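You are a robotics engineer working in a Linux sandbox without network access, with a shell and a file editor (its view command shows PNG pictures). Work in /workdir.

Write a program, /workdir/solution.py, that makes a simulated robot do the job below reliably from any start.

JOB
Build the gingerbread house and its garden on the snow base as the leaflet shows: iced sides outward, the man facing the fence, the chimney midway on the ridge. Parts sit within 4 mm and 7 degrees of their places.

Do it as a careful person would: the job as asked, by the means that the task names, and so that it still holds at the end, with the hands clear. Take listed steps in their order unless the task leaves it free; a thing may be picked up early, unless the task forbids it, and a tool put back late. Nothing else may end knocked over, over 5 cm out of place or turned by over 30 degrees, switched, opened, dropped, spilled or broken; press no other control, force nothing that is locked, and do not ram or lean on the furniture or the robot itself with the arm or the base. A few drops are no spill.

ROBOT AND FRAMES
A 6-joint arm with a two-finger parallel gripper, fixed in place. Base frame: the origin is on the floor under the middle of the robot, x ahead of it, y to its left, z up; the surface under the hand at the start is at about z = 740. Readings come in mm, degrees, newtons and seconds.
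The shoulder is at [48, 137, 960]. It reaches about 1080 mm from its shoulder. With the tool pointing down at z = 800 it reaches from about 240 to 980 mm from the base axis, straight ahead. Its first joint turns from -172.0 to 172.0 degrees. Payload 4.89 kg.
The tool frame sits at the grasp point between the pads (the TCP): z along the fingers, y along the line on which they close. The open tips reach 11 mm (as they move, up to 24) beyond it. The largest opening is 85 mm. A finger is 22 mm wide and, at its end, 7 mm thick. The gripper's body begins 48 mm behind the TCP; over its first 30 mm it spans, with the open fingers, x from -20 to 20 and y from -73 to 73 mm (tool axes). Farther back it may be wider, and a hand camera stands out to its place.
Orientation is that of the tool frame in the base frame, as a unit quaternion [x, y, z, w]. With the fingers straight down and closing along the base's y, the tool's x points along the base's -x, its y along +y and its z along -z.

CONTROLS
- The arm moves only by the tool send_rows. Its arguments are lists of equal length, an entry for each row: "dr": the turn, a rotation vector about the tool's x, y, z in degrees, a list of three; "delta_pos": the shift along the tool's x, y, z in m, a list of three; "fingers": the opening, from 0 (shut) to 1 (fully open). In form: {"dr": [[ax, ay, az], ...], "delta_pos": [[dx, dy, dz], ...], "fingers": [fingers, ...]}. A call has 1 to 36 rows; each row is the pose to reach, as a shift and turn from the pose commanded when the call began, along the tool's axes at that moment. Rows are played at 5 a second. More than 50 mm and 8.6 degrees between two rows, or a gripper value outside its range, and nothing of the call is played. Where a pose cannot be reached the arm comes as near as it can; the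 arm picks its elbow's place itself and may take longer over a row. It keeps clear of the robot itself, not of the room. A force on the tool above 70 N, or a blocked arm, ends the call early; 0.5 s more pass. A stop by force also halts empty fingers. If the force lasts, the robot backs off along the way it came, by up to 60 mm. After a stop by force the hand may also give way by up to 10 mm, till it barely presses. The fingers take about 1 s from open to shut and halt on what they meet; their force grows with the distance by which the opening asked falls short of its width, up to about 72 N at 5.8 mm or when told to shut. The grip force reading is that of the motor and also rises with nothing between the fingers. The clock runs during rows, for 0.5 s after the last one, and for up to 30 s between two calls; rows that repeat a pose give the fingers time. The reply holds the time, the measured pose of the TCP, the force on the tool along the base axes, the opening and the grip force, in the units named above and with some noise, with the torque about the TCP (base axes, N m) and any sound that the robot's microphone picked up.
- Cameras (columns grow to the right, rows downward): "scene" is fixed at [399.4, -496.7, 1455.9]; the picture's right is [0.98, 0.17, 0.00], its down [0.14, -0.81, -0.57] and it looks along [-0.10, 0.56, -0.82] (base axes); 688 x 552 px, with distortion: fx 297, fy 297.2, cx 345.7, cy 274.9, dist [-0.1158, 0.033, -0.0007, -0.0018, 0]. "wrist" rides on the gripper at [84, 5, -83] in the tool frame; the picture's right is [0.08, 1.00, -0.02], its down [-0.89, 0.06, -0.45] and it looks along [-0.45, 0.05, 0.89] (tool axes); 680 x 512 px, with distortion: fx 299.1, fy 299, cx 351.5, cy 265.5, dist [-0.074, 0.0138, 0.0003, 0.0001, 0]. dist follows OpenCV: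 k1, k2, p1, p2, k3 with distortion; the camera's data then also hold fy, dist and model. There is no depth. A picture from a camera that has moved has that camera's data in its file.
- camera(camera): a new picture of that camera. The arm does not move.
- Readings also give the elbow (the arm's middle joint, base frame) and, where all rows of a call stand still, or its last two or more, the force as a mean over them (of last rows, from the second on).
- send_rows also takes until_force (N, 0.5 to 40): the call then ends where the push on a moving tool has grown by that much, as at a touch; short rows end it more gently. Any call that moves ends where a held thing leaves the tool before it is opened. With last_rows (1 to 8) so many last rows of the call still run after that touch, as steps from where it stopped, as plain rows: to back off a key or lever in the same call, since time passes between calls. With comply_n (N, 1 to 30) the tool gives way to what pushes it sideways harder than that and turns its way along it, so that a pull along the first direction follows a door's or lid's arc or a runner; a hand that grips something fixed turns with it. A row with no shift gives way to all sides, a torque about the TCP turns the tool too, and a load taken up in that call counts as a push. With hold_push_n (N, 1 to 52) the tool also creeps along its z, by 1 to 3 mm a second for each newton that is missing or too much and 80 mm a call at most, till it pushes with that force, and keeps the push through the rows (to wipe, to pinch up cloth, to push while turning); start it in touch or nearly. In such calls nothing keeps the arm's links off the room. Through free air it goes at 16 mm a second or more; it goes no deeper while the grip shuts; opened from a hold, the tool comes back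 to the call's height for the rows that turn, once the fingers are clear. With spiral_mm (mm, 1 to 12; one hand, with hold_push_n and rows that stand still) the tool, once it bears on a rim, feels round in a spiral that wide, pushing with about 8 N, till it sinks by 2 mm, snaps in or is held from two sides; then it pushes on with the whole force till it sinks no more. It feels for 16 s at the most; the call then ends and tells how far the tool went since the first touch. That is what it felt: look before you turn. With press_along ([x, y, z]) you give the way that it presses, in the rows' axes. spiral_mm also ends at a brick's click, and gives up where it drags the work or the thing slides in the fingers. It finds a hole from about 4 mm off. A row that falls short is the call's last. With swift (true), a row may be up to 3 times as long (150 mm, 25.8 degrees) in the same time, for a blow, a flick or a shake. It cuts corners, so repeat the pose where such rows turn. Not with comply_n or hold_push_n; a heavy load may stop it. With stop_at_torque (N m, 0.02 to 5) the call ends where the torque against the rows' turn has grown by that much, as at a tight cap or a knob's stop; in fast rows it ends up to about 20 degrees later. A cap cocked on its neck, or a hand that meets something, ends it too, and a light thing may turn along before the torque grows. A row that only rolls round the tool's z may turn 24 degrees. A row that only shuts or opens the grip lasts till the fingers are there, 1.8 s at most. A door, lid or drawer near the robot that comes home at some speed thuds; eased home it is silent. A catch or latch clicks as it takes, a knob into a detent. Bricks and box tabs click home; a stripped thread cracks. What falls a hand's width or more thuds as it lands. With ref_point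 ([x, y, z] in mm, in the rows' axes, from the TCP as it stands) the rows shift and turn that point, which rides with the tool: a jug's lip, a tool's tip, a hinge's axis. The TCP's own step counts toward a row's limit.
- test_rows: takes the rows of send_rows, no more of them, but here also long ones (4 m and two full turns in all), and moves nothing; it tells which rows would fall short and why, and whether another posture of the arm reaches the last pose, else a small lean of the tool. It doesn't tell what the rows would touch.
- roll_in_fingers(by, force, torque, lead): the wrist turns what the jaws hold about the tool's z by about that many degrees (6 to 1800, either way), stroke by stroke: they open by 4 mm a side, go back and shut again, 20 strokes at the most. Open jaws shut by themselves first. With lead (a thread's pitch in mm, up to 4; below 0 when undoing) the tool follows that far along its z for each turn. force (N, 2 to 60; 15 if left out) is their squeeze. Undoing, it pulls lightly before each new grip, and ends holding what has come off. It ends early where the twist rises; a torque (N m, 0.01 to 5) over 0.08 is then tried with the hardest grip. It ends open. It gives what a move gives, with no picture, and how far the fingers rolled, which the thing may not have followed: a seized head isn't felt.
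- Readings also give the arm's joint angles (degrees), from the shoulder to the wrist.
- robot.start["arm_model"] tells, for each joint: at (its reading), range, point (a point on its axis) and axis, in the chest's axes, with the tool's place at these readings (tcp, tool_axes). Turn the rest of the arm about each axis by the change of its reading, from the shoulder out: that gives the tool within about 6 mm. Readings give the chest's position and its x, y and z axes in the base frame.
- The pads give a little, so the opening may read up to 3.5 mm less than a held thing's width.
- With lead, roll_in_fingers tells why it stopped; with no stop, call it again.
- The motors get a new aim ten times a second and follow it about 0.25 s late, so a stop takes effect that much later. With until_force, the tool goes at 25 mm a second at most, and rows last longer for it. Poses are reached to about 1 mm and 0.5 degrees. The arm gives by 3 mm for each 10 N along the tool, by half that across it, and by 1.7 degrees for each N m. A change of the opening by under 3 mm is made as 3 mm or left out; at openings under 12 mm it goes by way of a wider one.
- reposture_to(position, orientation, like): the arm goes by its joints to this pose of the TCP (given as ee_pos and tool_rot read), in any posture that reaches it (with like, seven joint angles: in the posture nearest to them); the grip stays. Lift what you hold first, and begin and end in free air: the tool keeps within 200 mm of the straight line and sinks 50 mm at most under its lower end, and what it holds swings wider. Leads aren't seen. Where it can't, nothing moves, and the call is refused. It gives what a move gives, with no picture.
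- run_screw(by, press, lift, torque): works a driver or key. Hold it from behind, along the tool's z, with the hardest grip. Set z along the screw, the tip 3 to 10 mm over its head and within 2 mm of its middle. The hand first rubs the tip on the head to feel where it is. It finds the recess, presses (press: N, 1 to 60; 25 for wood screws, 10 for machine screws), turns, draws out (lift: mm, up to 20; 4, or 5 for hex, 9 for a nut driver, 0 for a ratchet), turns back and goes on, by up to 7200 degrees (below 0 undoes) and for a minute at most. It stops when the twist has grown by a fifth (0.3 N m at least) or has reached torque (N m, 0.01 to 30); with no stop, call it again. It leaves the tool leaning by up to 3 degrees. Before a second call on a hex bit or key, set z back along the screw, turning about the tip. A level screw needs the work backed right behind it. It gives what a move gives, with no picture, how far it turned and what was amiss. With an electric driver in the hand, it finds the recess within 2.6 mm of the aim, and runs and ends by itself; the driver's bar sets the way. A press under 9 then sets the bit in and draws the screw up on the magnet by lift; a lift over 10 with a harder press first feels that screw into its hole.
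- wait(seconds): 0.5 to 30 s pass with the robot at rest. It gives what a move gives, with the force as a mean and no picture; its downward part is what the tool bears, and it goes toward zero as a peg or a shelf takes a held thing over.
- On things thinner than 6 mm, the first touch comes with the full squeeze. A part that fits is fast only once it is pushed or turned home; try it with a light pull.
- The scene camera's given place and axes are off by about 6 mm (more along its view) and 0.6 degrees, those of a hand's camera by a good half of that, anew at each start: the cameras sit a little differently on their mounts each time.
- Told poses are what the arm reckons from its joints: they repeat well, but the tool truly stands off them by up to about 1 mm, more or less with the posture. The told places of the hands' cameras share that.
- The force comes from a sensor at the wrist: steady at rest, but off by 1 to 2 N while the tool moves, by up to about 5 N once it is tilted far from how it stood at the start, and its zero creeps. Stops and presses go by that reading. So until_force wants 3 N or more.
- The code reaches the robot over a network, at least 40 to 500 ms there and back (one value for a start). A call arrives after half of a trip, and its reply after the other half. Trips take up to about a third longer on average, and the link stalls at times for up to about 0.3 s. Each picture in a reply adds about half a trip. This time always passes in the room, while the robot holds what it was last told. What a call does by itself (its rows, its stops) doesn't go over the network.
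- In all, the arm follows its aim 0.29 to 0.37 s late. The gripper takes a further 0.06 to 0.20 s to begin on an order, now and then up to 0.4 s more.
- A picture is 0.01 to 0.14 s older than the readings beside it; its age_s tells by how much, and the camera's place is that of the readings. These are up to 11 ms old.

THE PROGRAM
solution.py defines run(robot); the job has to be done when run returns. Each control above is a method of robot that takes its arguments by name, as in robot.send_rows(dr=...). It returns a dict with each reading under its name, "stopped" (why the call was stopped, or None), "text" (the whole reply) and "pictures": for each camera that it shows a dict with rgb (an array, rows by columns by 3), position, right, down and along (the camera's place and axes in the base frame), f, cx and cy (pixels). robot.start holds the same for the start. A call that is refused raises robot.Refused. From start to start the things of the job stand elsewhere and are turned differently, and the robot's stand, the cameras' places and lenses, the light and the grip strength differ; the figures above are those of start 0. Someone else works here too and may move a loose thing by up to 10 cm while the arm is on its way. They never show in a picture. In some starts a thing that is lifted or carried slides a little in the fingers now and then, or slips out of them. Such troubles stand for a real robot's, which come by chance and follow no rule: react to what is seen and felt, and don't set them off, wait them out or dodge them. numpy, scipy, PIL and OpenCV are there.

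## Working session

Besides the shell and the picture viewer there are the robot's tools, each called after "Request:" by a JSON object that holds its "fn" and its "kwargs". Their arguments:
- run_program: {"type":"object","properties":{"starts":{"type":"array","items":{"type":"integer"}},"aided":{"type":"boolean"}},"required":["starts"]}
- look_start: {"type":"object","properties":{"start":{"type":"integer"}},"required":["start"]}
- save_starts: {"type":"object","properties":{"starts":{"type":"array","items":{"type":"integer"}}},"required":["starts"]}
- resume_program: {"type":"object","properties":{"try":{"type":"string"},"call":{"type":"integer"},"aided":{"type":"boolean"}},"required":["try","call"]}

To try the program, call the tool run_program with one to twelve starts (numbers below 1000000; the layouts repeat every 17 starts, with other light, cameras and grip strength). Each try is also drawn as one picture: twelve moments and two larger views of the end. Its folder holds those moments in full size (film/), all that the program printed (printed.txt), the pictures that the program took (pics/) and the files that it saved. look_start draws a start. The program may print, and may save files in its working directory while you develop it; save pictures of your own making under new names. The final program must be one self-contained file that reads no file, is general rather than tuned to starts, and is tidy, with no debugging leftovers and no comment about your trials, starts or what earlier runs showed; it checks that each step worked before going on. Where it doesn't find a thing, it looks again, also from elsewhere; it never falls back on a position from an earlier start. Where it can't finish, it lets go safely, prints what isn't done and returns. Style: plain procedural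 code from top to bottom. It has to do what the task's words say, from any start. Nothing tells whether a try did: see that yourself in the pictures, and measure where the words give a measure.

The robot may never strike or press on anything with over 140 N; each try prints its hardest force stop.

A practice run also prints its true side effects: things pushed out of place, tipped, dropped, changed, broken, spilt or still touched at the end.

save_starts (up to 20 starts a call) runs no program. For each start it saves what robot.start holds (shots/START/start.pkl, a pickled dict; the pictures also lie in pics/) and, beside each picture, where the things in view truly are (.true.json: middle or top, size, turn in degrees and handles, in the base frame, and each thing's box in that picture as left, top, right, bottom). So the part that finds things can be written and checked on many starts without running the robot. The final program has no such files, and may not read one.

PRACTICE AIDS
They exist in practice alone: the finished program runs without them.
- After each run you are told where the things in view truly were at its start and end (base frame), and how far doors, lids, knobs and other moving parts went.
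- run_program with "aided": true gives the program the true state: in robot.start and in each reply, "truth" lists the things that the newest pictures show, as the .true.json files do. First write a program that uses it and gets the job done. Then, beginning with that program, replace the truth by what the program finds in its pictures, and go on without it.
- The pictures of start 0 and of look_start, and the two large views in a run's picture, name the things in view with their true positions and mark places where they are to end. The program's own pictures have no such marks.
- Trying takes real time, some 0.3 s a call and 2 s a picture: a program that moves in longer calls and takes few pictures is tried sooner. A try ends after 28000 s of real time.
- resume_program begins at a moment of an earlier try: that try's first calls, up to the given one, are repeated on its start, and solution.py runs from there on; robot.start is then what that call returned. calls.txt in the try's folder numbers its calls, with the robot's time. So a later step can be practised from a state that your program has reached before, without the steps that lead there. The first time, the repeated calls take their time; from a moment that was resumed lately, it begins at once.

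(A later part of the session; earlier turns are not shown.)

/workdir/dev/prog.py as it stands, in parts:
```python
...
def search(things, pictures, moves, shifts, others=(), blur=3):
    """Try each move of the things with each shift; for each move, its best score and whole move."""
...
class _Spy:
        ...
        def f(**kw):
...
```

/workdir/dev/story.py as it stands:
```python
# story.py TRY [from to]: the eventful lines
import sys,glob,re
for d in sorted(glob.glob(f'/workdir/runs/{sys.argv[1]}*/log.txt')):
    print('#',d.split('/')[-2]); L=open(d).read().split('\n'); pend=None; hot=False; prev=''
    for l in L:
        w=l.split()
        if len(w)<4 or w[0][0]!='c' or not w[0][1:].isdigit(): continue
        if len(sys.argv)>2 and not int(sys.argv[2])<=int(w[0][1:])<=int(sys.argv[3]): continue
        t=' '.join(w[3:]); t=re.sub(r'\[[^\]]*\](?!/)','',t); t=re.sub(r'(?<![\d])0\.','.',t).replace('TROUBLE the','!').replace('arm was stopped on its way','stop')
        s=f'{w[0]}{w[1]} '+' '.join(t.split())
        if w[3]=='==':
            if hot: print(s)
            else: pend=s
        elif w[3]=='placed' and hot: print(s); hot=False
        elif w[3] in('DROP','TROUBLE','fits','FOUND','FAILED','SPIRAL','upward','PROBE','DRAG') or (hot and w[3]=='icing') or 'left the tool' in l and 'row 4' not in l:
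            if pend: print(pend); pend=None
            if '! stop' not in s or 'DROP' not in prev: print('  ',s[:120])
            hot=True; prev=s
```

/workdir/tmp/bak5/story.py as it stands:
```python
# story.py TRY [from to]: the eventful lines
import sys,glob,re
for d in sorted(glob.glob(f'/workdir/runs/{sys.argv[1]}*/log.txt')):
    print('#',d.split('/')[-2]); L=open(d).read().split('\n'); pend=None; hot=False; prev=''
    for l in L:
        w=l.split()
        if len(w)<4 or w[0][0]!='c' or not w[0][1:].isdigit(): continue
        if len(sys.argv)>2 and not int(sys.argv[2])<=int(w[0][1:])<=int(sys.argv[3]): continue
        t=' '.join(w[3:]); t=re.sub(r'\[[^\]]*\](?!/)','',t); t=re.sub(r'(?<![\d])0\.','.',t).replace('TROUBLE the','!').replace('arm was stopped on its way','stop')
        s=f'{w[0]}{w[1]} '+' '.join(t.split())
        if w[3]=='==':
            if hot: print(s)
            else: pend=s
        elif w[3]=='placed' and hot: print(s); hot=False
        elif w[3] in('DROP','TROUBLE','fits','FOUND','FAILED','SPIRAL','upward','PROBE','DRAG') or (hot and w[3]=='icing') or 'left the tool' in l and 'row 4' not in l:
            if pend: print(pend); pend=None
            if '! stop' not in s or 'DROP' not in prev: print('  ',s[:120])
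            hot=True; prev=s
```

Request:
{"fn": "run_program", "kwargs": {"starts": [268,275,276,277,278,279,280,281,282,283,284,285], "aided": true}}

```text
start 268: the simulator could not run this start; take another

start 275: the program ran to its end; ended at 1812 s after 835 calls; force stops 0; side effects: none; picture: runs/042_start275/film.png
truly, at the start (base frame, mm): snow base middle [635.0, 328.0, 749.0], turned -52.0 degrees; window gable middle [587.0, 611.0, 801.0], turned 142.0 degrees; door gable middle [565.0, 582.0, 801.0], turned 142.0 degrees; side wall middle [542.0, 554.0, 778.0], turned 142.0 degrees; roof panel middle [383.0, 448.0, 751.0], turned -75.0 degrees; lower tree half middle [874.0, 244.0, 779.0], turned 130.0 degrees; upper tree half middle [927.0, 177.0, 778.0], turned -52.0 degrees; biscuit fence middle [817.0, 200.0, 765.0], turned 128.0 degrees; cake pop middle [707.0, -59.0, 748.0], turned 79.0 degrees; side wall middle [520.0, 525.0, 778.0], turned 142.0 degrees; roof panel middle [735.0, 104.0, 751.0], turned -42.0 degrees; lower tree half middle [846.0, 222.0, 779.0], turned 128.0 degrees; upper tree half middle [899.0, 154.0, 778.0], turned -52.0 degrees; biscuit fence middle [789.0, 177.0, 765.0], turned 128.0 degrees; cake pop middle [833.0, 14.0, 748.0], turned -32.0 degrees; gingerbread man middle [870.0, 132.0, 779.0], turned 128.0 degrees
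truly, at the end (base frame, mm): snow base middle [636.0, 327.0, 749.0], turned -52.0 degrees; window gable middle [713.0, 388.0, 802.0], turned 128.0 degrees; door gable middle [631.0, 323.0, 802.0], turned -52.0 degrees; roof panel middle [647.0, 385.0, 840.0], turned -142.0 degrees; lower tree half middle [736.0, 275.0, 780.0], turned -52.0 degrees; upper tree half middle [736.0, 275.0, 797.0], turned 38.0 degrees; biscuit fence middle [525.0, 310.0, 767.0], turned 128.0 degrees; cake pop middle [538.0, 371.0, 778.0], turned 5.0 degrees; side wall middle [641.0, 394.0, 779.0], turned -142.0 degrees; roof panel middle [697.0, 327.0, 840.0], turned 38.0 degrees; lower tree half middle [608.0, 436.0, 780.0], turned 129.0 degrees; upper tree half middle [608.0, 436.0, 797.0], turned 38.0 degrees; biscuit fence middle [594.0, 223.0, 767.0], turned 128.0 degrees; cake pop middle [573.0, 333.0, 778.0], turned 112.0 degrees; gingerbread man middle [649.0, 230.0, 781.0], turned -52.0 degrees; biscuit chimney middle [672.0, 356.0, 877.0], turned -52.0 degrees
The house and its garden are built.
real 1810 cpu 141 troubles 0

start 276: the program ran to its end; ended at 1621 s after 890 calls; force stops 0; side effects: none; picture: runs/042_start276/film.png
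truly, at the start (base frame, mm): snow base middle [720.0, 235.0, 745.0], turned -86.0 degrees; window gable middle [848.0, 526.0, 802.0], turned 79.0 degrees; door gable middle [887.0, 518.0, 802.0], turned 79.0 degrees; side wall middle [809.0, 534.0, 777.0], turned 79.0 degrees; roof panel middle [646.0, 499.0, 748.0], turned -108.0 degrees; lower tree half middle [890.0, 18.0, 778.0], turned 91.0 degrees; upper tree half middle [890.0, -76.0, 777.0], turned -89.0 degrees; biscuit fence middle [810.0, 18.0, 763.0], turned 91.0 degrees; cake pop middle [516.0, 13.0, 744.0], turned -176.0 degrees; side wall middle [770.0, 541.0, 777.0], turned 79.0 degrees; roof panel middle [671.0, -45.0, 748.0], turned -70.0 degrees; lower tree half middle [850.0, 18.0, 778.0], turned 91.0 degrees; upper tree half middle [851.0, -76.0, 777.0], turned -89.0 degrees; biscuit fence middle [771.0, 17.0, 763.0], turned 91.0 degrees; cake pop middle [870.0, -148.0, 751.0], turned 18.0 degrees; gingerbread man middle [811.0, -76.0, 779.0], turned 91.0 degrees
truly, at the end (base frame, mm): snow base middle [718.0, 236.0, 745.0], turned -86.0 degrees; window gable middle [826.0, 243.0, 804.0], turned 94.0 degrees; door gable middle [711.0, 236.0, 804.0], turned -86.0 degrees; side wall middle [772.0, 186.0, 779.0], turned 4.0 degrees; roof panel middle [770.0, 198.0, 845.0], turned 4.0 degrees; lower tree half middle [775.0, 127.0, 780.0], turned 94.0 degrees; upper tree half middle [761.0, 351.0, 798.0], turned -176.0 degrees; biscuit fence middle [616.0, 170.0, 765.0], turned 94.0 degrees; cake pop middle [665.0, 281.0, 777.0], turned 75.0 degrees; roof panel middle [765.0, 282.0, 845.0], turned -176.0 degrees; lower tree half middle [761.0, 352.0, 780.0], turned -86.0 degrees; upper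 tree half middle [776.0, 127.0, 798.0], turned -176.0 degrees; biscuit fence middle [608.0, 290.0, 765.0], turned 94.0 degrees; cake pop middle [657.0, 337.0, 777.0], turned 5.0 degrees; gingerbread man middle [670.0, 141.0, 781.0], turned -86.0 degrees; biscuit chimney middle [768.0, 240.0, 886.0], turned -86.0 degrees
The house and its garden are built.
real 1733 cpu 150 troubles 0

start 277: the program ran to its end; ended at 1687 s after 962 calls; force stops 0; side effects: none; picture: runs/042_start277/film.png
truly, at the start (base frame, mm): snow base middle [686.0, 308.0, 751.0], turned -93.0 degrees; window gable middle [746.0, 598.0, 808.0], turned -83.0 degrees; door gable middle [786.0, 603.0, 808.0], turned -83.0 degrees; side wall middle [706.0, 594.0, 782.0], turned 97.0 degrees; roof panel middle [658.0, 741.0, 753.0], turned 174.0 degrees; lower tree half middle [782.0, 88.0, 783.0], turned 86.0 degrees; upper tree half middle [774.0, -6.0, 782.0], turned -94.0 degrees; biscuit fence middle [702.0, 94.0, 769.0], turned 86.0 degrees; cake pop middle [741.0, -126.0, 749.0], turned -120.0 degrees; side wall middle [667.0, 589.0, 782.0], turned 97.0 degrees; roof panel middle [463.0, 71.0, 753.0], turned -15.0 degrees; lower tree half middle [742.0, 91.0, 783.0], turned 85.0 degrees; upper tree half middle [735.0, -3.0, 782.0], turned -94.0 degrees; biscuit fence middle [662.0, 97.0, 769.0], turned 86.0 degrees; cake pop middle [810.0, 23.0, 757.0], turned 63.0 degrees; gingerbread man middle [695.0, 0.0, 784.0], turned 86.0 degrees
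truly, at the end (base frame, mm): snow base middle [686.0, 308.0, 751.0], turned -93.0 degrees; window gable middle [794.0, 303.0, 810.0], turned 87.0 degrees; door gable middle [679.0, 308.0, 810.0], turned -93.0 degrees; side wall middle [733.0, 251.0, 784.0], turned -3.0 degrees; roof panel middle [734.0, 263.0, 851.0], turned -3.0 degrees; lower tree half middle [742.0, 419.0, 785.0], turned 87.0 degrees; upper tree half middle [730.0, 191.0, 803.0], turned 177.0 degrees; biscuit fence middle [575.0, 252.0, 771.0], turned 87.0 degrees; cake pop middle [638.0, 359.0, 782.0], turned 75.0 degrees; side wall middle [739.0, 359.0, 784.0], turned 177.0 degrees; roof panel middle [739.0, 348.0, 851.0], turned 177.0 degrees; lower tree half middle [730.0, 191.0, 785.0], turned -93.0 degrees; upper tree half middle [742.0, 419.0, 803.0], turned -3.0 degrees; biscuit fence middle [582.0, 374.0, 771.0], turned 87.0 degrees; cake pop middle [636.0, 416.0, 782.0], turned -11.0 degrees; gingerbread man middle [626.0, 218.0, 786.0], turned -93.0 degrees
The house and its garden are built.
real 1781 cpu 157 troubles 0

start 278: the simulator could not run this start; take another

start 279: the program ran to its end; ended at 1824 s after 908 calls; force stops 0; side effects: none; picture: runs/042_start279/film.png
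truly, at the start (base frame, mm): snow base middle [618.0, 459.0, 748.0], turned -99.0 degrees; window gable middle [677.0, 765.0, 802.0], turned 110.0 degrees; door gable middle [713.0, 778.0, 802.0], turned 110.0 degrees; side wall middle [642.0, 753.0, 778.0], turned 110.0 degrees; roof panel middle [288.0, 652.0, 750.0], turned -83.0 degrees; lower tree half middle [750.0, 219.0, 779.0], turned 106.0 degrees; upper tree half middle [774.0, 132.0, 778.0], turned -74.0 degrees; biscuit fence middle [677.0, 198.0, 765.0], turned 106.0 degrees; cake pop middle [369.0, 521.0, 747.0], turned 33.0 degrees; side wall middle [606.0, 740.0, 778.0], turned 110.0 degrees; roof panel middle [521.0, 140.0, 750.0], turned 180.0 degrees; lower tree half middle [714.0, 208.0, 779.0], turned 106.0 degrees; upper tree half middle [738.0, 122.0, 778.0], turned -74.0 degrees; biscuit fence middle [641.0, 188.0, 765.0], turned 106.0 degrees; cake pop middle [408.0, 367.0, 747.0], turned 13.0 degrees; gingerbread man middle [701.0, 112.0, 780.0], turned 106.0 degrees
truly, at the end (base frame, mm): snow base middle [617.0, 461.0, 748.0], turned -99.0 degrees; window gable middle [718.0, 446.0, 804.0], turned 81.0 degrees; door gable middle [610.0, 463.0, 804.0], turned -99.0 degrees; roof panel middle [669.0, 494.0, 843.0], turned 171.0 degrees; lower tree half middle [680.0, 560.0, 781.0], turned 81.0 degrees; upper tree half middle [647.0, 347.0, 798.0], turned 171.0 degrees; biscuit fence middle [508.0, 419.0, 767.0], turned 82.0 degrees; cake pop middle [581.0, 568.0, 778.0], turned 19.0 degrees; roof panel middle [658.0, 415.0, 843.0], turned -9.0 degrees; lower tree half middle [648.0, 348.0, 781.0], turned -99.0 degrees; upper tree half middle [680.0, 560.0, 798.0], turned -8.0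 degrees; biscuit fence middle [525.0, 534.0, 767.0], turned 81.0 degrees; cake pop middle [576.0, 514.0, 778.0], turned 69.0 degrees; gingerbread man middle [553.0, 383.0, 782.0], turned -99.0 degrees; biscuit chimney middle [665.0, 454.0, 882.0], turned 81.0 degrees; red gumdrop middle [580.0, 467.0, 757.0], turned 164.0 degrees
The house and its garden are built.
real 1813 cpu 161 troubles 0

start 280: the program ran to its end; ended at 1784 s after 973 calls; force stops 0; side effects: none; picture: runs/042_start280/film.png
truly, at the start (base frame, mm): snow base middle [773.0, -389.0, 749.0], turned -133.0 degrees; window gable middle [974.0, -254.0, 805.0], turned -135.0 degrees; door gable middle [1002.0, -282.0, 805.0], turned -135.0 degrees; side wall middle [946.0, -226.0, 780.0], turned 45.0 degrees; roof panel middle [665.0, -136.0, 751.0], turned 122.0 degrees; lower tree half middle [702.0, -653.0, 781.0], turned 40.0 degrees; upper tree half middle [631.0, -713.0, 780.0], turned -140.0 degrees; biscuit fence middle [651.0, -593.0, 767.0], turned 40.0 degrees; cake pop middle [536.0, -322.0, 748.0], turned 169.0 degrees; side wall middle [918.0, -199.0, 780.0], turned 45.0 degrees; roof panel middle [509.0, -522.0, 751.0], turned -120.0 degrees; lower tree half middle [677.0, -623.0, 781.0], turned -140.0 degrees; upper tree half middle [605.0, -683.0, 780.0], turned -140.0 degrees; biscuit fence middle [626.0, -563.0, 767.0], turned 40.0 degrees; cake pop middle [404.0, -545.0, 748.0], turned -78.0 degrees; gingerbread man middle [580.0, -653.0, 782.0], turned 40.0 degrees
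truly, at the end (base frame, mm): snow base middle [771.0, -386.0, 749.0], turned -133.0 degrees; window gable middle [849.0, -459.0, 807.0], turned 47.0 degrees; door gable middle [766.0, -381.0, 807.0], turned -133.0 degrees; side wall middle [771.0, -460.0, 782.0], turned -43.0 degrees; roof panel middle [836.0, -390.0, 848.0], turned 137.0 degrees; lower tree half middle [731.0, -502.0, 783.0], turned -133.0 degrees; upper tree half middle [731.0, -503.0, 801.0], turned 137.0 degrees; biscuit fence middle [653.0, -358.0, 769.0], turned 47.0 degrees; cake pop middle [767.0, -317.0, 780.0], turned 63.0 degrees; side wall middle [844.0, -381.0, 782.0], turned 137.0 degrees; roof panel middle [778.0, -450.0, 848.0], turned -43.0 degrees; lower tree half middle [883.0, -338.0, 783.0], turned 47.0 degrees; upper tree half middle [883.0, -338.0, 801.0], turned 137.0 degrees; biscuit fence middle [734.0, -271.0, 769.0], turned 47.0 degrees; cake pop middle [802.0, -274.0, 780.0], turned -41.0 degrees; gingerbread man middle [669.0, -417.0, 784.0], turned -133.0 degrees
Trying again, as the chimney is not where it was.
The house and its garden are built.
real 1829 cpu 178 troubles 1

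start 281: the program ran to its end; ended at 1660 s after 905 calls; force stops 0; side effects: none; picture: runs/042_start281/film.png
truly, at the start (base frame, mm): snow base middle [691.0, 259.0, 741.0], turned -78.0 degrees; window gable middle [831.0, 503.0, 792.0], turned 56.0 degrees; door gable middle [801.0, 523.0, 792.0], turned 56.0 degrees; side wall middle [772.0, 543.0, 769.0], turned 56.0 degrees; roof panel middle [604.0, 485.0, 743.0], turned -110.0 degrees; lower tree half middle [812.0, 16.0, 770.0], turned 92.0 degrees; upper tree half middle [814.0, -69.0, 769.0], turned -88.0 degrees; biscuit fence middle [740.0, 14.0, 757.0], turned 92.0 degrees; cake pop middle [885.0, -160.0, 740.0], turned 90.0 degrees; side wall middle [742.0, 563.0, 769.0], turned -124.0 degrees; roof panel middle [594.0, -129.0, 743.0], turned 103.0 degrees; lower tree half middle [776.0, 15.0, 770.0], turned 92.0 degrees; upper tree half middle [779.0, -70.0, 769.0], turned -88.0 degrees; biscuit fence middle [704.0, 12.0, 757.0], turned 92.0 degrees; cake pop middle [824.0, -186.0, 740.0], turned -152.0 degrees; gingerbread man middle [743.0, -71.0, 771.0], turned 92.0 degrees
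truly, at the end (base frame, mm): snow base middle [690.0, 259.0, 741.0], turned -78.0 degrees; window gable middle [785.0, 280.0, 794.0], turned 102.0 degrees; door gable middle [684.0, 257.0, 794.0], turned -78.0 degrees; side wall middle [744.0, 221.0, 771.0], turned 12.0 degrees; roof panel middle [742.0, 231.0, 831.0], turned 12.0 degrees; lower tree half middle [713.0, 368.0, 772.0], turned -78.0 degrees; upper tree half middle [757.0, 169.0, 788.0], turned 12.0 degrees; biscuit fence middle [585.0, 291.0, 759.0], turned 102.0 degrees; cake pop middle [622.0, 340.0, 769.0], turned -21.0 degrees; roof panel middle [727.0, 306.0, 831.0], turned -168.0 degrees; lower tree half middle [756.0, 169.0, 772.0], turned 102.0 degrees; upper tree half middle [713.0, 368.0, 788.0], turned 12.0 degrees; biscuit fence middle [608.0, 185.0, 759.0], turned 102.0 degrees; cake pop middle [637.0, 292.0, 769.0], turned 88.0 degrees; gingerbread man middle [660.0, 167.0, 773.0], turned -78.0 degrees; biscuit chimney middle [735.0, 269.0, 868.0], turned -78.0 degrees
The house and its garden are built.
real 1736 cpu 149 troubles 0

start 282: the program ran to its end; ended at 1692 s after 861 calls; force stops 0; side effects: none; picture: runs/042_start282/film.png
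truly, at the start (base frame, mm): snow base middle [522.0, 331.0, 744.0], turned -108.0 degrees; window gable middle [847.0, 530.0, 795.0], turned 82.0 degrees; door gable middle [811.0, 535.0, 795.0], turned 82.0 degrees; side wall middle [775.0, 540.0, 773.0], turned 82.0 degrees; roof panel middle [473.0, 601.0, 746.0], turned 64.0 degrees; lower tree half middle [824.0, 70.0, 774.0], turned 75.0 degrees; upper tree half middle [801.0, -12.0, 773.0], turned -105.0 degrees; biscuit fence middle [754.0, 90.0, 760.0], turned 75.0 degrees; cake pop middle [646.0, -127.0, 743.0], turned 53.0 degrees; side wall middle [739.0, 545.0, 773.0], turned 82.0 degrees; roof panel middle [594.0, 16.0, 746.0], turned -103.0 degrees; lower tree half middle [789.0, 80.0, 774.0], turned 75.0 degrees; upper tree half middle [766.0, -2.0, 773.0], turned -105.0 degrees; biscuit fence middle [720.0, 99.0, 760.0], turned 75.0 degrees; cake pop middle [423.0, 44.0, 743.0], turned 147.0 degrees; gingerbread man middle [732.0, 7.0, 774.0], turned 75.0 degrees
truly, at the end (base frame, mm): snow base middle [521.0, 330.0, 744.0], turned -108.0 degrees; window gable middle [615.0, 300.0, 797.0], turned 72.0 degrees; door gable middle [515.0, 332.0, 797.0], turned -108.0 degrees; side wall middle [550.0, 269.0, 774.0], turned -18.0 degrees; roof panel middle [553.0, 279.0, 835.0], turned -18.0 degrees; lower tree half middle [533.0, 218.0, 775.0], turned 72.0 degrees; upper tree half middle [597.0, 413.0, 792.0], turned -18.0 degrees; biscuit fence middle [412.0, 307.0, 762.0], turned 72.0 degrees; cake pop middle [504.0, 435.0, 773.0], turned 13.0 degrees; roof panel middle [576.0, 352.0, 835.0], turned 162.0 degrees; lower tree half middle [597.0, 413.0, 775.0], turned 72.0 degrees; upper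 tree half middle [533.0, 218.0, 792.0], turned -18.0 degrees; biscuit fence middle [446.0, 412.0, 762.0], turned 72.0 degrees; cake pop middle [492.0, 386.0, 773.0], turned 55.0 degrees; gingerbread man middle [449.0, 265.0, 776.0], turned -108.0 degrees; biscuit chimney middle [565.0, 316.0, 871.0], turned 72.0 degrees
The house and its garden are built.
real 1712 cpu 139 troubles 0

start 283: the program ran to its end; ended at 1520 s after 832 calls; force stops 0; side effects: none; picture: runs/042_start283/film.png
truly, at the start (base frame, mm): snow base middle [629.0, 275.0, 746.0], turned -81.0 degrees; window gable middle [748.0, 543.0, 801.0], turned 91.0 degrees; door gable middle [709.0, 542.0, 801.0], turned 91.0 degrees; side wall middle [670.0, 541.0, 777.0], turned 91.0 degrees; roof panel middle [474.0, 597.0, 748.0], turned 101.0 degrees; lower tree half middle [751.0, 65.0, 778.0], turned 96.0 degrees; upper tree half middle [761.0, -27.0, 777.0], turned -84.0 degrees; biscuit fence middle [673.0, 57.0, 763.0], turned 96.0 degrees; cake pop middle [890.0, -112.0, 744.0], turned -152.0 degrees; side wall middle [631.0, 541.0, 777.0], turned 91.0 degrees; roof panel middle [407.0, -17.0, 748.0], turned -5.0 degrees; lower tree half middle [712.0, 61.0, 778.0], turned 96.0 degrees; upper tree half middle [722.0, -32.0, 777.0], turned -84.0 degrees; biscuit fence middle [634.0, 53.0, 763.0], turned 96.0 degrees; cake pop middle [711.0, -172.0, 744.0], turned 170.0 degrees; gingerbread man middle [683.0, -36.0, 779.0], turned 96.0 degrees
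truly, at the end (base frame, mm): snow base middle [627.0, 273.0, 746.0], turned -80.0 degrees; window gable middle [732.0, 291.0, 804.0], turned 100.0 degrees; door gable middle [620.0, 272.0, 804.0], turned -80.0 degrees; roof panel middle [669.0, 323.0, 844.0], turned -170.0 degrees; lower tree half middle [695.0, 171.0, 780.0], turned -80.0 degrees; upper tree half middle [695.0, 171.0, 797.0], turned 10.0 degrees; biscuit fence middle [533.0, 196.0, 765.0], turned 100.0 degrees; cake pop middle [557.0, 366.0, 777.0], turned -4.0 degrees; side wall middle [667.0, 334.0, 779.0], turned -171.0 degrees; roof panel middle [683.0, 241.0, 844.0], turned 10.0 degrees; lower tree half middle [657.0, 391.0, 780.0], turned 100.0 degrees; upper tree half middle [658.0, 391.0, 797.0], turned 10.0 degrees; biscuit fence middle [513.0, 315.0, 765.0], turned 100.0 degrees; cake pop middle [570.0, 312.0, 777.0], turned 82.0 degrees; gingerbread man middle [589.0, 175.0, 781.0], turned -80.0 degrees; biscuit chimney middle [676.0, 282.0, 884.0], turned 100.0 degrees
The house and its garden are built.
real 1603 cpu 146 troubles 0

start 284: the program ran to its end; ended at 2222 s after 1190 calls; force stops 0; side effects: none; picture: runs/042_start284/film.png
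truly, at the start (base frame, mm): snow base middle [762.0, 134.0, 740.0], turned -91.0 degrees; window gable middle [889.0, 421.0, 792.0], turned 86.0 degrees; door gable middle [852.0, 424.0, 792.0], turned 86.0 degrees; side wall middle [816.0, 427.0, 769.0], turned 86.0 degrees; roof panel middle [590.0, 347.0, 742.0], turned -118.0 degrees; lower tree half middle [838.0, -115.0, 770.0], turned -109.0 degrees; upper tree half middle [814.0, -198.0, 769.0], turned -107.0 degrees; biscuit fence middle [769.0, -94.0, 756.0], turned 73.0 degrees; cake pop middle [607.0, -169.0, 739.0], turned 155.0 degrees; side wall middle [780.0, 429.0, 769.0], turned 86.0 degrees; roof panel middle [549.0, 17.0, 742.0], turned 164.0 degrees; lower tree half middle [804.0, -105.0, 770.0], turned 73.0 degrees; upper tree half middle [779.0, -187.0, 769.0], turned -107.0 degrees; biscuit fence middle [734.0, -84.0, 756.0], turned 73.0 degrees; cake pop middle [729.0, -327.0, 739.0], turned 86.0 degrees; gingerbread man middle [744.0, -177.0, 771.0], turned 73.0 degrees
truly, at the end (base frame, mm): snow base middle [762.0, 135.0, 740.0], turned -91.0 degrees; window gable middle [861.0, 133.0, 794.0], turned 89.0 degrees; door gable middle [755.0, 135.0, 794.0], turned -91.0 degrees; side wall middle [807.0, 84.0, 771.0], turned -1.0 degrees; roof panel middle [808.0, 95.0, 832.0], turned -1.0 degrees; lower tree half middle [810.0, 237.0, 772.0], turned 89.0 degrees; upper tree half middle [806.0, 30.0, 788.0], turned 179.0 degrees; biscuit fence middle [666.0, 192.0, 758.0], turned 89.0 degrees; cake pop middle [717.0, 179.0, 769.0], turned 99.0 degrees; roof panel middle [809.0, 173.0, 832.0], turned 179.0 degrees; lower tree half middle [806.0, 30.0, 772.0], turned -91.0 degrees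; upper tree half middle [811.0, 237.0, 788.0], turned -1.0 degrees; biscuit fence middle [663.0, 81.0, 758.0], turned 89.0 degrees; cake pop middle [714.0, 231.0, 769.0], turned 105.0 degrees; gingerbread man middle [711.0, 52.0, 773.0], turned -91.0 degrees; biscuit chimney middle [808.0, 134.0, 869.0], turned 89.0 degrees
Trying again, as the fingers did not get hold of the purple gumdrop.
The house and its garden are built.
real 2183 cpu 188 troubles 2

start 285: the program ran to its end; ended at 1852 s after 882 calls; force stops 0; side effects: none; picture: runs/042_start285/film.png
truly, at the start (base frame, mm): snow base middle [726.0, 247.0, 747.0], turned -84.0 degrees; window gable middle [762.0, 477.0, 799.0], turned 81.0 degrees; door gable middle [798.0, 472.0, 799.0], turned 81.0 degrees; side wall middle [727.0, 482.0, 776.0], turned 81.0 degrees; roof panel middle [443.0, 415.0, 749.0], turned -35.0 degrees; lower tree half middle [780.0, 12.0, 777.0], turned 93.0 degrees; upper tree half middle [783.0, -74.0, 776.0], turned -87.0 degrees; biscuit fence middle [707.0, 8.0, 763.0], turned 93.0 degrees; cake pop middle [533.0, 144.0, 746.0], turned -89.0 degrees; side wall middle [691.0, 488.0, 776.0], turned 81.0 degrees; roof panel middle [549.0, -43.0, 749.0], turned -104.0 degrees; lower tree half middle [743.0, 10.0, 777.0], turned 93.0 degrees; upper tree half middle [747.0, -76.0, 776.0], turned -87.0 degrees; biscuit fence middle [671.0, 7.0, 763.0], turned 93.0 degrees; cake pop middle [879.0, -162.0, 746.0], turned -115.0 degrees; gingerbread man middle [711.0, -77.0, 778.0], turned 93.0 degrees
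truly, at the end (base frame, mm): snow base middle [724.0, 247.0, 747.0], turned -84.0 degrees; window gable middle [822.0, 257.0, 801.0], turned 96.0 degrees; door gable middle [718.0, 246.0, 801.0], turned -84.0 degrees; side wall middle [775.0, 202.0, 778.0], turned 6.0 degrees; roof panel middle [766.0, 290.0, 838.0], turned -174.0 degrees; lower tree half middle [780.0, 149.0, 779.0], turned -84.0 degrees; upper tree half middle [760.0, 353.0, 795.0], turned -175.0 degrees; biscuit fence middle [622.0, 292.0, 765.0], turned 96.0 degrees; cake pop middle [675.0, 286.0, 776.0], turned 63.0 degrees; roof panel middle [774.0, 213.0, 838.0], turned 6.0 degrees; lower tree half middle [760.0, 354.0, 779.0], turned 96.0 degrees; upper tree half middle [781.0, 149.0, 795.0], turned -175.0 degrees; biscuit fence middle [633.0, 182.0, 765.0], turned 96.0 degrees; cake pop middle [666.0, 337.0, 776.0], turned 9.0 degrees; gingerbread man middle [683.0, 159.0, 780.0], turned -84.0 degrees; biscuit chimney middle [770.0, 251.0, 875.0], turned -84.0 degrees
The house and its garden are built.
real 1844 cpu 136 troubles 0
```

```bash
cd /workdir && cd dev && OMP_NUM_THREADS=1 python judge.py 042; ls -d ../runs/042_start268* ../runs/042_start278* 2>&1; for t in 280 284; do python story.py 042_start$t | cut -c1-150 | head -30; done; cat ladder.py
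```

```text
275 15 worst mm 2.5 roof panel+; tilt 0.0 biscuit fence+
276 15 worst mm 2.0 biscuit fence+; tilt 0.0 biscuit fence+
277 15 worst mm 1.5 upper tree half+; tilt 0.0 biscuit fence+
279 15 worst mm 1.8 roof panel-; tilt 0.0 biscuit fence+
280 15 worst mm 1.2 gingerbread man; tilt 0.0 biscuit fence+
281 15 worst mm 1.3 upper tree half+; tilt 0.0 biscuit fence+
282 15 worst mm 1.1 lower tree half-; tilt 0.0 biscuit fence+
283 15 worst mm 1.6 biscuit fence-; tilt 0.0 biscuit fence+
284 15 worst mm 0.9 cake popa; tilt 0.0 biscuit fence+
285 15 worst mm 1.4 upper tree half-; tilt 0.0 biscuit fence+
../runs/042_start268
../runs/042_start278
# 042_start280
c346p70 == chimney 2.51 34.42
   c351p72 ! chimney is not where it was
   c372p82 fits (.56 .07 .03 .07 .07 .09 .10)
   c380p86 FOUND chimney .50 T?
c380p86 == chimney 1.95 26.75
c407p91 placed chimney .54 1.41 3.97 T? (.54 .50)
# 042_start284
c517p96 == purple gumdrop 5.48 15.35
   c556p98 ! fingers did not get hold of the purple gumdrop
   c577p108 fits (.84 .33 .23 .14 .13 .10 .01 .01)
   c585p112 FOUND purple gumdrop .82 T?
c585p112 == purple gumdrop 5.59 15.35
c632p117 placed purple gumdrop .76 .41 1.61 T? (.76 .65)
c903p149 == fence 1.53 61.43
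   c950p153 REPLY stopped in row 8: the held thing left the tool; the commanded pose is {}
c961p156 placed fence .31 16.95 10.11 T[.3 18.6 -6.4]/90 (.28 .20 .31)
   c969p160 TROUBLE not seen home
   c989p170 fits (.51 .13 .33 .61 .29 .02 -.25)
   c997p174 FOUND fence .58 T[.0 -.8 -.0]/0
c997p174 == PARK fence None 6.53 61.43
c1040p177 == fence 1.53 61.43
c1109p185 placed fence .59 1.89 2.41 T[1.4 1.3 -.3]/-0 (.59 .49 .50)
c1109p185 == fence 10.38 61.43
   c1161p189 REPLY stopped in row 5: the held thing left the tool; the commanded pose is {}
c1180p192 placed fence .56 1.75 3.29 T[.6 .5 -.7]/-0 (.56 .46 .46)
# ladder.py RUN kindword: closing tries (short:dent/force)
import glob,sys,re
for d in sorted(glob.glob(f'/workdir/runs/{sys.argv[1]}*/log.txt')):
    out=[];k=None;cur=[]
    for l in open(d):
        w=l.split()
        if len(w)<5: continue
        if w[3]=='==':
            k=sys.argv[2] in l; cur=[]; width=float(w[-1]) if w[4]!='PARK' else float(re.search(r'(\S+) \[',l)[1])
        elif k and w[3]=='closing': cur.append('%.1f/%.1f'%(width-float(w[5]),float(w[6])))
        elif k and 'left the tool' in l and 'row 4' in l: cur.append('!')
        elif k and w[3] in('gripped','blocked'): out.append(' '.join(cur if len(cur)<7 else cur[:4]+['..%d..'%len(cur)]+cur[-2:]))
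    print(d.split('/')[-2][9:],' | '.join(out[:int(sys.argv[3]) if len(sys.argv)>3 else 3]).replace('0.','.'))
```

```bash
cd /workdir/dev; ls ../runs/042_start268 ../runs/042_start278; for r in 040 042; do python - <<EOF
import glob,re
for d in sorted(glob.glob('/workdir/runs/$r*/log.txt')):
    out=[];n=0;k=''
    for l in open(d):
        w=l.split()
        if len(w)<5: continue
        if w[3]=='==': k=w[4][:2] if w[4]!='PARK' else 'P'+w[5][:2]; n=0
        elif w[3]=='closing': n+=1; f=w[6]
        elif w[3] in('gripped','blocked'): out.append('%s%d/%s'%(k,n,f[:-1])+('!' if w[3]=='blocked' else ''))
    print(d.split('/')[-2][9:],' '.join(out))
EOF
done
```

```text
../runs/042_start268:
pics
printed.txt
solution.py

../runs/042_start278:
pics
printed.txt
solution.py
263 wi3/6.2 si2/4.6 si4/4.2 do4/5.5 ro1/3.1 ro3/3.6 ch3/5.7 lo3/8.2 lo2/6.4 up3/8.7 up1/3.8 pu2/2.1 ye1/1.9 re5/2.0 po1/2.0 po1/1.3 ma3/3.7 fe9/2.6 fe9/3.5
264 wi3/3.9 si4/6.5 si1/5.0 do4/4.0 ro3/3.7 ro3/3.5 ch4/4.3 lo1/6.2 lo7/8.5 up1/7.9 up1/4.3 pu3/3.1 ye1/0.9 re1/0.9 po4/1.1 Ppo3/0.8 po2/1.0 ma1/4.4 fe10/3.2 fe9/2.7
265 wi4/9.2 si1/5.4 si2/6.9 do2/6.3 ro2/4.4 ro1/2.8 ch2/3.4 lo3/10.1 lo1/7.5 up10/10.9 up1/5.3 pu1/2.2 ye1/2.1 re4/2.8 po3/1.2 po1/1.3 ma1/5.5 fe8/2.7 fe9/3.5
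266 wi3/5.0 si2/4.8 si1/4.2 do2/5.2 ro3/4.0 ro1/2.9 ch3/4.6 lo4/10.9 lo1/10.9 up1/3.7 up1/10.6 pu1/1.1 ye1/0.9 re2/2.8 po1/1.2 po2/1.1 ma1/7.1 fe8/2.5 fe8/3.0
267 wi3/5.6 si2/5.2 si1/4.6 do3/4.8 ro20/0.1! ro4/4.6 ro3/3.2 ch3/3.2 lo4/5.6 lo1/5.8 up1/5.9 up6/7.3 pu1/1.0 ye4/3.3 re1/1.4 po4/2.9 po2/1.0 ma2/4.4 fe10/3.4 fe10/3.5
269 wi1/4.7 si1/7.4 si3/6.2 do4/9.9 ro3/4.1 ro3/3.8 ch8/4.2 lo1/3.6 lo1/6.9 up1/5.0 up1/3.5 pu1/1.4 ye1/1.7 re1/1.5 po3/1.7 po2/1.1 ma2/7.7 fe9/3.2 fe9/2.9
270 wi4/4.2 si2/5.4 si1/5.3 do1/6.5 ro1/3.7 ro3/3.8 ch3/4.2 lo1/7.1 lo1/6.2 up1/6.6 up1/5.5 pu3/2.2 ye1/1.9 re5/3.5 po2/1.6 po1/1.4 ma1/3.9 fe8/2.5 fe7/2.5
271 wi1/3.7 si2/5.2 si1/3.7 do3/7.1 ro1/3.1 ro3/3.2 ch3/4.3 lo4/8.7 lo1/7.2 up4/9.6 up1/7.2 pu1/1.0 ye1/1.2 re4/2.7 po4/3.1 po4/3.0 ma2/3.9 fe12/3.4 fe11/3.5
272 wi4/6.0 si1/4.8 si1/4.1 do2/5.7 ro3/4.1 ro2/3.9 ch4/4.0 lo4/8.8 lo15/2.2 Plo4/8.5 lo6/9.9 up1/4.1 up1/3.6 pu2/2.3 ye1/1.1 re1/1.2 po1/1.3 po1/1.3 ma3/6.5 fe9/3.1 fe10/3.9
273 wi1/5.7 si2/6.6 si1/4.9 do1/4.3 ro2/5.0 ro3/4.9 ch8/5.1 lo13/11.7 lo1/8.0 up8/11.8 up3/10.6 pu3/2.8 ye1/2.2 re1/0.9 po1/1.4 Ppo1/1.3 po0/1.3! po0/1.3! po2/2.0 ma2/4.7 fe8/2.8 fe10/3.9
274 wi2/6.0 si3/5.9 si1/5.3 do3/4.2 ro3/4.0 ro3/3.9 ch4/4.9 lo2/10.1 lo3/9.7 up4/11.2 up1/7.3 pu13/0.6 pu2/2.4 ye1/1.8 re5/3.5 po3/1.4 po4/0.9 ma1/5.0 fe10/3.9 fe9/2.7
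275 wi3/6.3 si1/4.4 si3/6.3 do2/3.8 ro2/2.8 ro2/4.3 ch3/2.8 lo6/8.2 lo6/7.5 up1/3.8 up2/8.4 pu1/1.3 ye1/1.6 re1/1.3 po3/0.9 po3/1.0 ma3/6.9 fe9/3.0 fe8/2.6
276 wi2/4.3 si1/5.3 si2/4.5 do1/6.5 ro2/3.3 ro3/3.7 ch4/4.2 lo2/9.2 lo2/6.7 up2/9.6 up3/7.3 pu1/1.2 ye3/2.6 re1/1.5 po1/1.2 Ppo2/1.3 po3/1.7 ma4/6.1 fe10/3.8 fe8/2.8
277 wi2/4.7 si3/5.2 si3/6.2 do5/5.0 ro3/3.5 ro3/3.8 ch4/4.5 lo2/9.3 lo2/9.2 up3/7.2 up1/9.2 pu1/2.3 ye1/1.5 re1/1.2 po3/1.9 Ppo1/2.0 po1/1.6 ma2/5.1 fe10/3.3 fe10/3.3
279 wi2/5.5 si4/6.8 si2/5.3 Pdo1/4.9 do3/5.6 ro3/4.6 ro3/4.6 ch3/4.6 lo4/13.5 lo1/4.2 up15/12.6 up1/6.8 pu3/2.3 ye2/2.5 re1/1.9 po1/1.2 po2/2.1 ma1/7.6 fe10/3.7 fe10/4.9
280 Pwi7/3.9 wi2/3.7 si4/4.1 si4/4.0 do6/4.0 ro5/3.6 ro3/2.6 ch4/3.4 lo4/4.8 lo3/3.9 up6/4.7 up5/5.3 pu2/1.7 ye1/1.0 re3/1.1 po3/1.5 po1/1.2 ma4/3.9 fe9/2.4 fe10/2.4
281 wi2/6.1 si6/4.2 si5/3.6 do4/6.7 ro2/3.4 ro2/3.6 ch4/3.0 lo1/4.2 lo9/6.9 up1/3.7 up8/5.5 pu3/2.6 ye1/1.6 re1/1.6 po3/1.4 Ppo3/2.2 po1/1.2 ma1/5.6 fe9/3.1 fe9/2.5
282 wi1/6.3 si2/4.7 si2/5.6 do2/6.0 ro2/4.6 ro2/5.3 ch2/4.2 lo2/9.0 lo4/9.1 up16/10.3 up1/10.7 pu1/2.2 ye1/1.7 re4/3.5 po3/1.9 po1/1.7 ma3/5.0 fe10/3.0 fe10/2.7
283 wi3/4.9 si4/6.2 si3/6.1 do2/5.9 ro2/4.7 ro3/4.2 ch3/4.2 lo3/9.4 lo1/7.2 up1/3.7 up2/5.4 pu2/3.0 ye5/3.4 re1/2.0 po3/1.2 po2/1.1 ma2/4.9 fe8/3.1 fe8/3.1
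284 wi2/4.2 si7/3.7 si5/3.8 do6/3.5 ro3/2.7 ro4/2.8 ch6/2.9 lo7/3.3 lo6/3.4 up6/3.4 up3/3.7 pu15/0.0! pu5/2.2 ye4/1.7 re1/1.2 po1/1.1 po3/1.7 ma6/3.6 fe12/2.5 Pfe13/2.7 fe14/2.4 fe14/2.5
285 wi2/3.8 si3/4.5 si2/4.8 do2/4.0 ro2/3.9 ro2/4.0 ch4/3.6 lo8/6.1 lo1/6.1 up8/6.1 up7/4.6 pu4/2.7 ye1/1.3 re1/1.6 po1/1.2 po3/1.1 ma1/3.9 fe11/2.4 fe10/2.4
```

```bash
cd /workdir/runs; awk '{c=substr($1,2)+0} (c>=517 && c<=556) || (c>=903 && c<=961) || (c>=1109 && c<=1180)' 042_start284/log.txt | grep -v "check \(base\|figure\)" | cut -d' ' -f1,4- | awk '/closing/{printf "%s/%s/%s ",$3,$4,$5; next}{print}' | sed 's/0\././g' | cut -c1-420
```

```text
c517 placed upper tree .68 1.74 1.51 T[.1 1.0 .3]/0 (.68 .57 .58)
c517 == purple gumdrop 5.48 [.0 .0 8.6] [.0 -.0 12.4] [.0 .0 46.0] 15.35
c522 check purple gumdrop .39 [.1 -.4 -.1 -.0 .0 -.0]
c522 before T?
.55/14.70/.10 .70/14.70/.10 .85/14.70/.10 1.00/14.70/.00 1.15/14.30/.10 1.30/13.60/.10 1.45/13.60/.10 1.60/13.60/.10 1.75/13.60/.10 1.90/13.60/.00 2.05/13.60/.20 2.20/13.60/.00 2.35/12.20/.00 2.50/12.20/.00 2.65/12.20/.00 c554 blocked [-.1 -.5 .9] 12.20 [-.6 .0 -.0 .1 -.0 .1]
c556 TROUBLE the fingers did not get hold of the purple gumdrop
c903 placed man .58 .51 1.33 T[.2 .5 .1]/-0 (.58 .48 .49)
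c903 == fence 1.53 [.0 .0 11.3] [-.1 -.1 -1.6] [.0 -.1 6.4] 61.43
c908 check fence .37 [.1 .6 -.5 -.0 .0 .0]
c908 before T[.8 .2 .5]/-0
-.60/62.30/.10 -.42/62.30/.00 -.24/62.30/.00 -.06/61.20/.00 .12/61.20/.00 .30/61.20/.00 .48/61.20/.10 .66/61.20/.00 .84/61.20/1.70 1.02/61.20/.30 1.20/6.90/1.90 1.38/6.90/2.50 c934 gripped 61.43 6.90 2.50 [.2 .2 -.5 -.1 .1 .2]
c938 in hand 6.90 2.60 T[.4 .4 .8]/-0
c938 regrip .79 [-.3 .5 -.1 -.1 -1.5 .2] T[.9 .1 .7]/-1
c941 left [.3 .4 -1.4 -.1 .1 .2] [.0 -.9 1.0]
c941 SLID -1.14
c943 in hand 6.90 2.30 T[.9 -.2 .8]/2
c943 regrip .78 [.3 -.0 .0 -.1 -.1 .2] T[.8 .0 .9]/2
c943 way (4.06 3.73 3.04 4.09 3.72 3.06) 1
c947 dipped [-.9 .8 3.2]
c949 at end [-3.5 .2 2.0]
c950 REPLY stopped in row 8: the held thing left the tool; the commanded pose is  {} [.9 -1.7 3.4]
c951 levelled [.5 .7 1.3]
c953 left [.1 .1 -2.6 .1 -.0 .0] [.1 -1.0 3.2]
c961 placed fence .31 16.95 1.11 T[.3 18.6 -6.4]/90 (.28 .20 .31)
c1109 placed fence .59 1.89 2.41 T[1.4 1.3 -.3]/-0 (.59 .49 .50)
c1109 == fence 1.38 [-.0 -.8 22.8] [8.3 44.4 101.8] [45.0 3.8 -4.0] 61.43
c1115 check fence .51 [-1.0 .0 -.0 -1.5 .4 -.1] (.51)
c1115 before T[.3 -.1 -.6]/0
c1118 ground -3.87 [.1 -1.5 3.5]
-.60/62.30/.00 -.42/62.30/.00 -.24/62.30/.00 -.06/61.20/.10 .12/61.20/.10 .30/61.20/.00 .48/61.20/.20 .66/61.20/.20 .84/61.20/1.40 1.02/61.20/1.00 1.20/6.90/1.60 1.38/6.90/2.10 1.56/6.90/1.70 1.74/6.90/2.50 c1147 gripped 61.43 6.90 2.50 [2.3 .0 -2.3 -.0 -.1 .2]
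c1151 in hand 6.90 2.30 T[.1 .2 -.1]/-0
c1151 regrip .66 [-.1 .0 1.0 -.8 -.5 -.2] T[.3 -.6 .4]/-1
c1154 left [.3 -.5 -.6 -.1 -.1 .2] [-.6 -.4 2.7]
c1154 SLID -.34
c1156 in hand 6.90 2.90 T[.5 .0 .5]/-0
c1156 regrip .77 [-.4 .1 .2 -.6 -.8 .1] T[.7 -.6 .2]/-1
c1156 way (4.01 3.72 3.03 4.10 3.78 3.00) 1
c1160 dipped [-.1 .4 1.1]
c1161 REPLY stopped in row 5: the held thing left the tool; the commanded pose is  {} [-1.0 -1.2 3.0]
c1162 at end [.1 -.0 .5]
c1164 levelled [-.6 .2 .8]
c1172 left [-.4 .4 -2.9 .1 .1 -.4] [-.5 -.6 3.1]
c1180 placed fence .56 1.75 3.29 T[.6 .5 -.7]/-0 (.56 .46 .46)
```

```bash
cd /workdir/runs; python - <<'EOF'
import glob,re
for d in sorted(glob.glob('037*/log.txt')+glob.glob('039*/log.txt')+glob.glob('04[02]*/log.txt')):
    out=[];k=''
    for l in open(d):
        w=l.split()
        if len(w)<5: continue
        if w[3]=='==':
            k=w[4]
            if k=='fence': out.append('| z'+re.search(r'(\S+)\]',l)[1])
        elif k=='fence' and w[3] in('dipped','at','levelled'):
            f=list(map(float,re.search(r'\[(.*)\]',l)[1].split()))
            if max(map(abs,f))>2: out.append(w[3][:2]+str(f).replace(',',''))
        elif 'left the tool' in l: out.append('LEFT(%s)'%k)
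    print(d[9:12],' '.join(out))
EOF
```

```text
247 | z11.5 at[-3.4 -0.1 1.3] | z11.5 at[-3.1 0.7 1.3] le[-3.5 -0.1 0.4]
248 | z11.4 at[-4.2 -0.2 0.8] le[-4.2 -0.1 1.1] | z11.4 at[5.0 -0.8 2.4] le[4.4 0.4 1.3]
249 | z10.4 at[-3.6 -1.3 1.1] le[-3.1 -0.7 1.9] | z10.4 at[-4.7 1.3 2.0]
250 | z11.3 di[-0.1 1.1 2.9] at[2.8 2.1 1.3] le[3.9 1.0 -0.6] | z11.3 at[-4.1 1.8 0.7] le[-3.3 2.1 0.6]
251 | z11.4 | z11.4
252 | z11.6 | z11.6
253 | z10.1 at[-3.6 1.2 2.1] le[-2.4 1.6 1.6] | z10.1 LEFT(fence) le[-5.3 0.3 2.4]
254 | z10.5 at[-2.5 0.8 0.2] | z10.5 at[2.7 0.6 1.3]
255 
256 
257 
258 
259 
260 
261 | z10.6 | z10.6 at[-2.5 0.2 -0.0]
262 | z10.9 at[-2.1 -0.0 0.9] | z10.9 at[-2.8 -0.3 0.6]
263 | z10.4 at[-2.6 0.9 0.1] | z10.4 at[3.6 -1.1 0.8] le[3.1 -0.5 1.4]
264 | z11.5 | z11.5
265 | z11.4 at[3.3 1.5 0.7] le[2.5 0.4 -0.0] | z11.4 at[3.6 0.9 1.1]
266 | z10.4 at[3.9 0.4 1.1] le[3.5 0.0 0.8] | z10.4 at[-4.2 -0.1 1.0]
267 | z11.3 | z11.3
269 | z11.6 at[-3.3 0.6 -0.2] | z11.6
270 | z10.1 at[3.8 -0.0 1.2] le[4.4 0.3 1.9] | z10.1 at[3.4 0.2 0.8] le[2.8 0.7 1.1]
271 | z10.5 at[-3.0 -0.8 0.8] | z10.5 at[-2.9 0.3 0.9]
272 | z11.6 at[4.3 0.7 1.0] | z11.6 at[3.8 0.9 1.0]
273 | z11.6 at[-3.2 0.5 1.2] | z11.6 di[-0.0 -2.6 0.9] at[-3.3 -1.5 1.3]
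274 | z10.2 at[-2.1 -0.7 0.4] | z10.2
275 | z11.4 | z11.4 at[-2.7 0.8 0.9]
276 | z10.3 di[-0.5 2.2 0.3] at[2.9 0.7 -0.3] | z10.3 at[-3.6 -0.7 1.2] le[-2.9 0.3 1.1]
277 | z10.2 at[-2.9 0.0 0.8] | z10.2 at[5.2 0.0 1.7] le[3.8 0.1 0.8]
279 | z10.9 at[-3.1 -0.1 0.7] | z10.9 at[2.8 0.2 1.1]
280 | z10.4 at[2.7 0.5 0.6] | z10.4 at[-2.4 1.1 0.1]
281 | z11.5 at[-3.4 0.1 1.1] le[-2.4 -0.3 0.5] | z11.5 at[-4.0 0.9 1.2]
282 | z11.4 at[-3.6 -0.6 1.6] le[-3.0 -0.1 0.4] | z11.4 at[-3.6 0.2 1.1] le[-3.5 0.1 0.7]
283 | z10.4 at[-3.4 0.4 0.5] | z10.4 at[-3.6 0.0 -0.0]
284 | z11.3 di[-0.9 0.8 3.2] at[-3.5 0.2 2.0] LEFT(fence) | z11.3 at[3.5 0.7 1.4] le[2.2 0.8 1.3] | z22.8 LEFT(fence)
285 | z11.4 at[-3.2 0.1 0.9] | z11.4
```

```bash
cd /workdir/runs; python - <<'EOF'
import glob,re
for d in sorted(glob.glob('037*/log.txt')+glob.glob('039*/log.txt')+glob.glob('04[02]*/log.txt')):
    cur=[];k=''
    for l in open(d):
        w=l.split()
        if len(w)<5: continue
        if w[3]=='==': k=w[4]; cur=[]
        elif w[3]=='closing': cur.append('%s/%s'%(w[5][:-1],w[6][:-1]))
        elif w[3] in('gripped','blocked') and len(cur)>11 and k in('lower','upper','PARK','man','side','door','window') and float(cur[0].split('/')[0])<10: print(d[9:12],k,w[3],w[4],' '.join(cur).replace('/0.0','').replace('/0.1',''))
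EOF
```

```text
250 lower gripped 5.76 6.1/0.4 5.7/0.5 5.7/0.9 6.1/0.5 5.7/1.6 6.1 5.7/1.4 5.7/2.0 5.7/0.6 6.1 6.1 6.5 5.7/11.0
251 lower gripped 5.73 5.6 5.6/0.8 6.0 6.0 6.0 6.0 6.0 6.0 5.6 5.6/0.2 6.0 6.0 6.0 6.0 6.0 6.0/0.2 5.6 5.6/0.9 6.0 6.0 6.0 6.0 6.0/0.4 6.0 6.0/0.9 5.6/4.2
251 lower gripped 5.73 5.6/2.3 6.0 6.0 6.0 6.0 5.6 5.6/0.2 6.0 6.0 6.0 6.0 5.6 5.6/1.0 6.0 6.0 6.0 6.0 5.6 5.6 6.0 6.0 6.0 6.0 6.0 6.0 5.6/5.6
252 upper gripped 5.56 5.5/2.5 6.0 6.0 5.5 6.0 6.0 5.5/0.6 6.0 6.0 6.0 6.0/0.2 6.0/0.2 5.2/11.0
252 upper gripped 5.56 5.5 5.5/2.6 6.0 6.0/0.3 5.5/0.5 6.0 5.5/0.4 6.0 6.0 6.0 6.0 6.0 6.0 5.2/10.6
253 window gripped 7.43 7.2/0.4 7.2/1.2 7.2/1.7 7.2/1.6 7.2/1.6 7.2/2.3 7.2/1.8 7.2/2.1 7.2/1.6 7.2/2.4 7.2/1.8 7.2/1.7 7.2/1.9 7.2/2.1
253 side gripped 7.43 7.2/2.0 7.2/2.7 7.2/2.0 7.2/2.2 7.2/2.4 7.2/1.9 7.2/2.4 7.2/2.1 7.2/1.9 7.2/2.3 7.2/2.2 7.2/2.4
253 side gripped 7.43 7.2/2.2 7.2/2.0 7.2/2.5 7.2/1.7 7.2/2.0 7.2/1.9 7.2/1.7 7.2/2.4 7.2/1.8 7.2/2.2 7.2/2.2 7.2/2.6
253 door gripped 7.43 7.5/1.0 7.2/1.3 7.2/1.2 7.2/2.1 7.2/1.7 7.2/1.9 7.2/1.9 7.2/2.1 7.2/1.9 7.2/2.2 7.2/2.0 7.2/2.4
253 man gripped 7.43 7.2 7.2/1.2 7.2/1.3 7.2/1.5 7.2/1.9 7.2/1.5 7.2/2.1 7.2/1.9 7.2/2.0 7.2/2.4 7.2/2.2 7.2/1.9 7.2/2.0 7.2/2.3
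254 window gripped 7.22 7.3/0.7 7.3/0.9 7.3/1.1 7.3/2.0 7.3/2.2 7.3/1.2 7.3/1.6 7.3/2.5 7.3/1.4 7.3/2.0 7.3/1.2 7.3/1.9 7.3/1.5 7.3/2.2
254 side gripped 7.22 7.3 7.3/1.0 7.3/1.3 7.3/1.8 7.3/1.8 7.3/2.1 7.3/1.8 7.3/1.7 7.3/1.6 7.3/1.9 7.3/1.9 7.3/1.7 7.3/1.7 7.3/2.3
254 door gripped 7.22 7.3/0.2 7.3/1.0 7.3/2.1 7.3/1.6 7.3/1.7 7.3/2.1 7.3/1.9 7.3/1.9 7.3/2.2 7.3/1.8 7.3/2.4 7.3/1.4 7.3/1.8 7.3/2.0
254 man gripped 7.22 7.6 7.3 7.3/1.1 7.3/0.9 7.3/1.3 7.3/2.4 7.3/2.4 7.3/2.5 7.3/2.5 7.3/1.9 7.3/2.1 7.3/2.4
259 window gripped 7.31 7.2/1.6 7.2/1.5 7.2/1.7 7.2/1.9 7.2/1.8 7.2/2.2 7.2/2.2 7.2/2.2 7.2/2.2 7.2/1.9 7.2/2.3 7.2/1.6 7.2/2.4
259 door gripped 7.31 7.2/2.1 7.2/2.1 7.2/2.5 7.2/2.1 7.2/2.2 7.2/2.3 7.2/2.4 7.2/2.1 7.2/2.5 7.2/2.2 7.2/2.2 7.2/2.3 7.2/2.4
272 lower gripped 5.56 5.7/3.3 5.9 5.9 5.9 5.9 5.7 5.7/1.4 5.9 5.9 5.9 5.9 5.9 5.9/0.2 5.7 5.7/2.2
273 lower gripped 5.63 5.6/3.0 5.9 5.9 5.9 5.6/0.8 5.9 5.6/0.4 5.9 5.9/0.6 5.9 5.9/0.8 5.9 5.3/11.7
279 upper gripped 5.98 6.1/0.2 6.1 6.1 6.1 6.1/0.2 6.1/0.3 6.1/0.5 6.1/1.2 6.1/1.4 6.1/0.5 6.1/0.4 6.1/0.4 6.1 6.1 5.8/12.6
282 upper gripped 5.70 5.6/2.5 5.9 5.9 5.9 5.9 5.9 5.9 5.9 5.9 5.6 5.9 5.9 5.9 5.9 5.9 5.6/10.3
```

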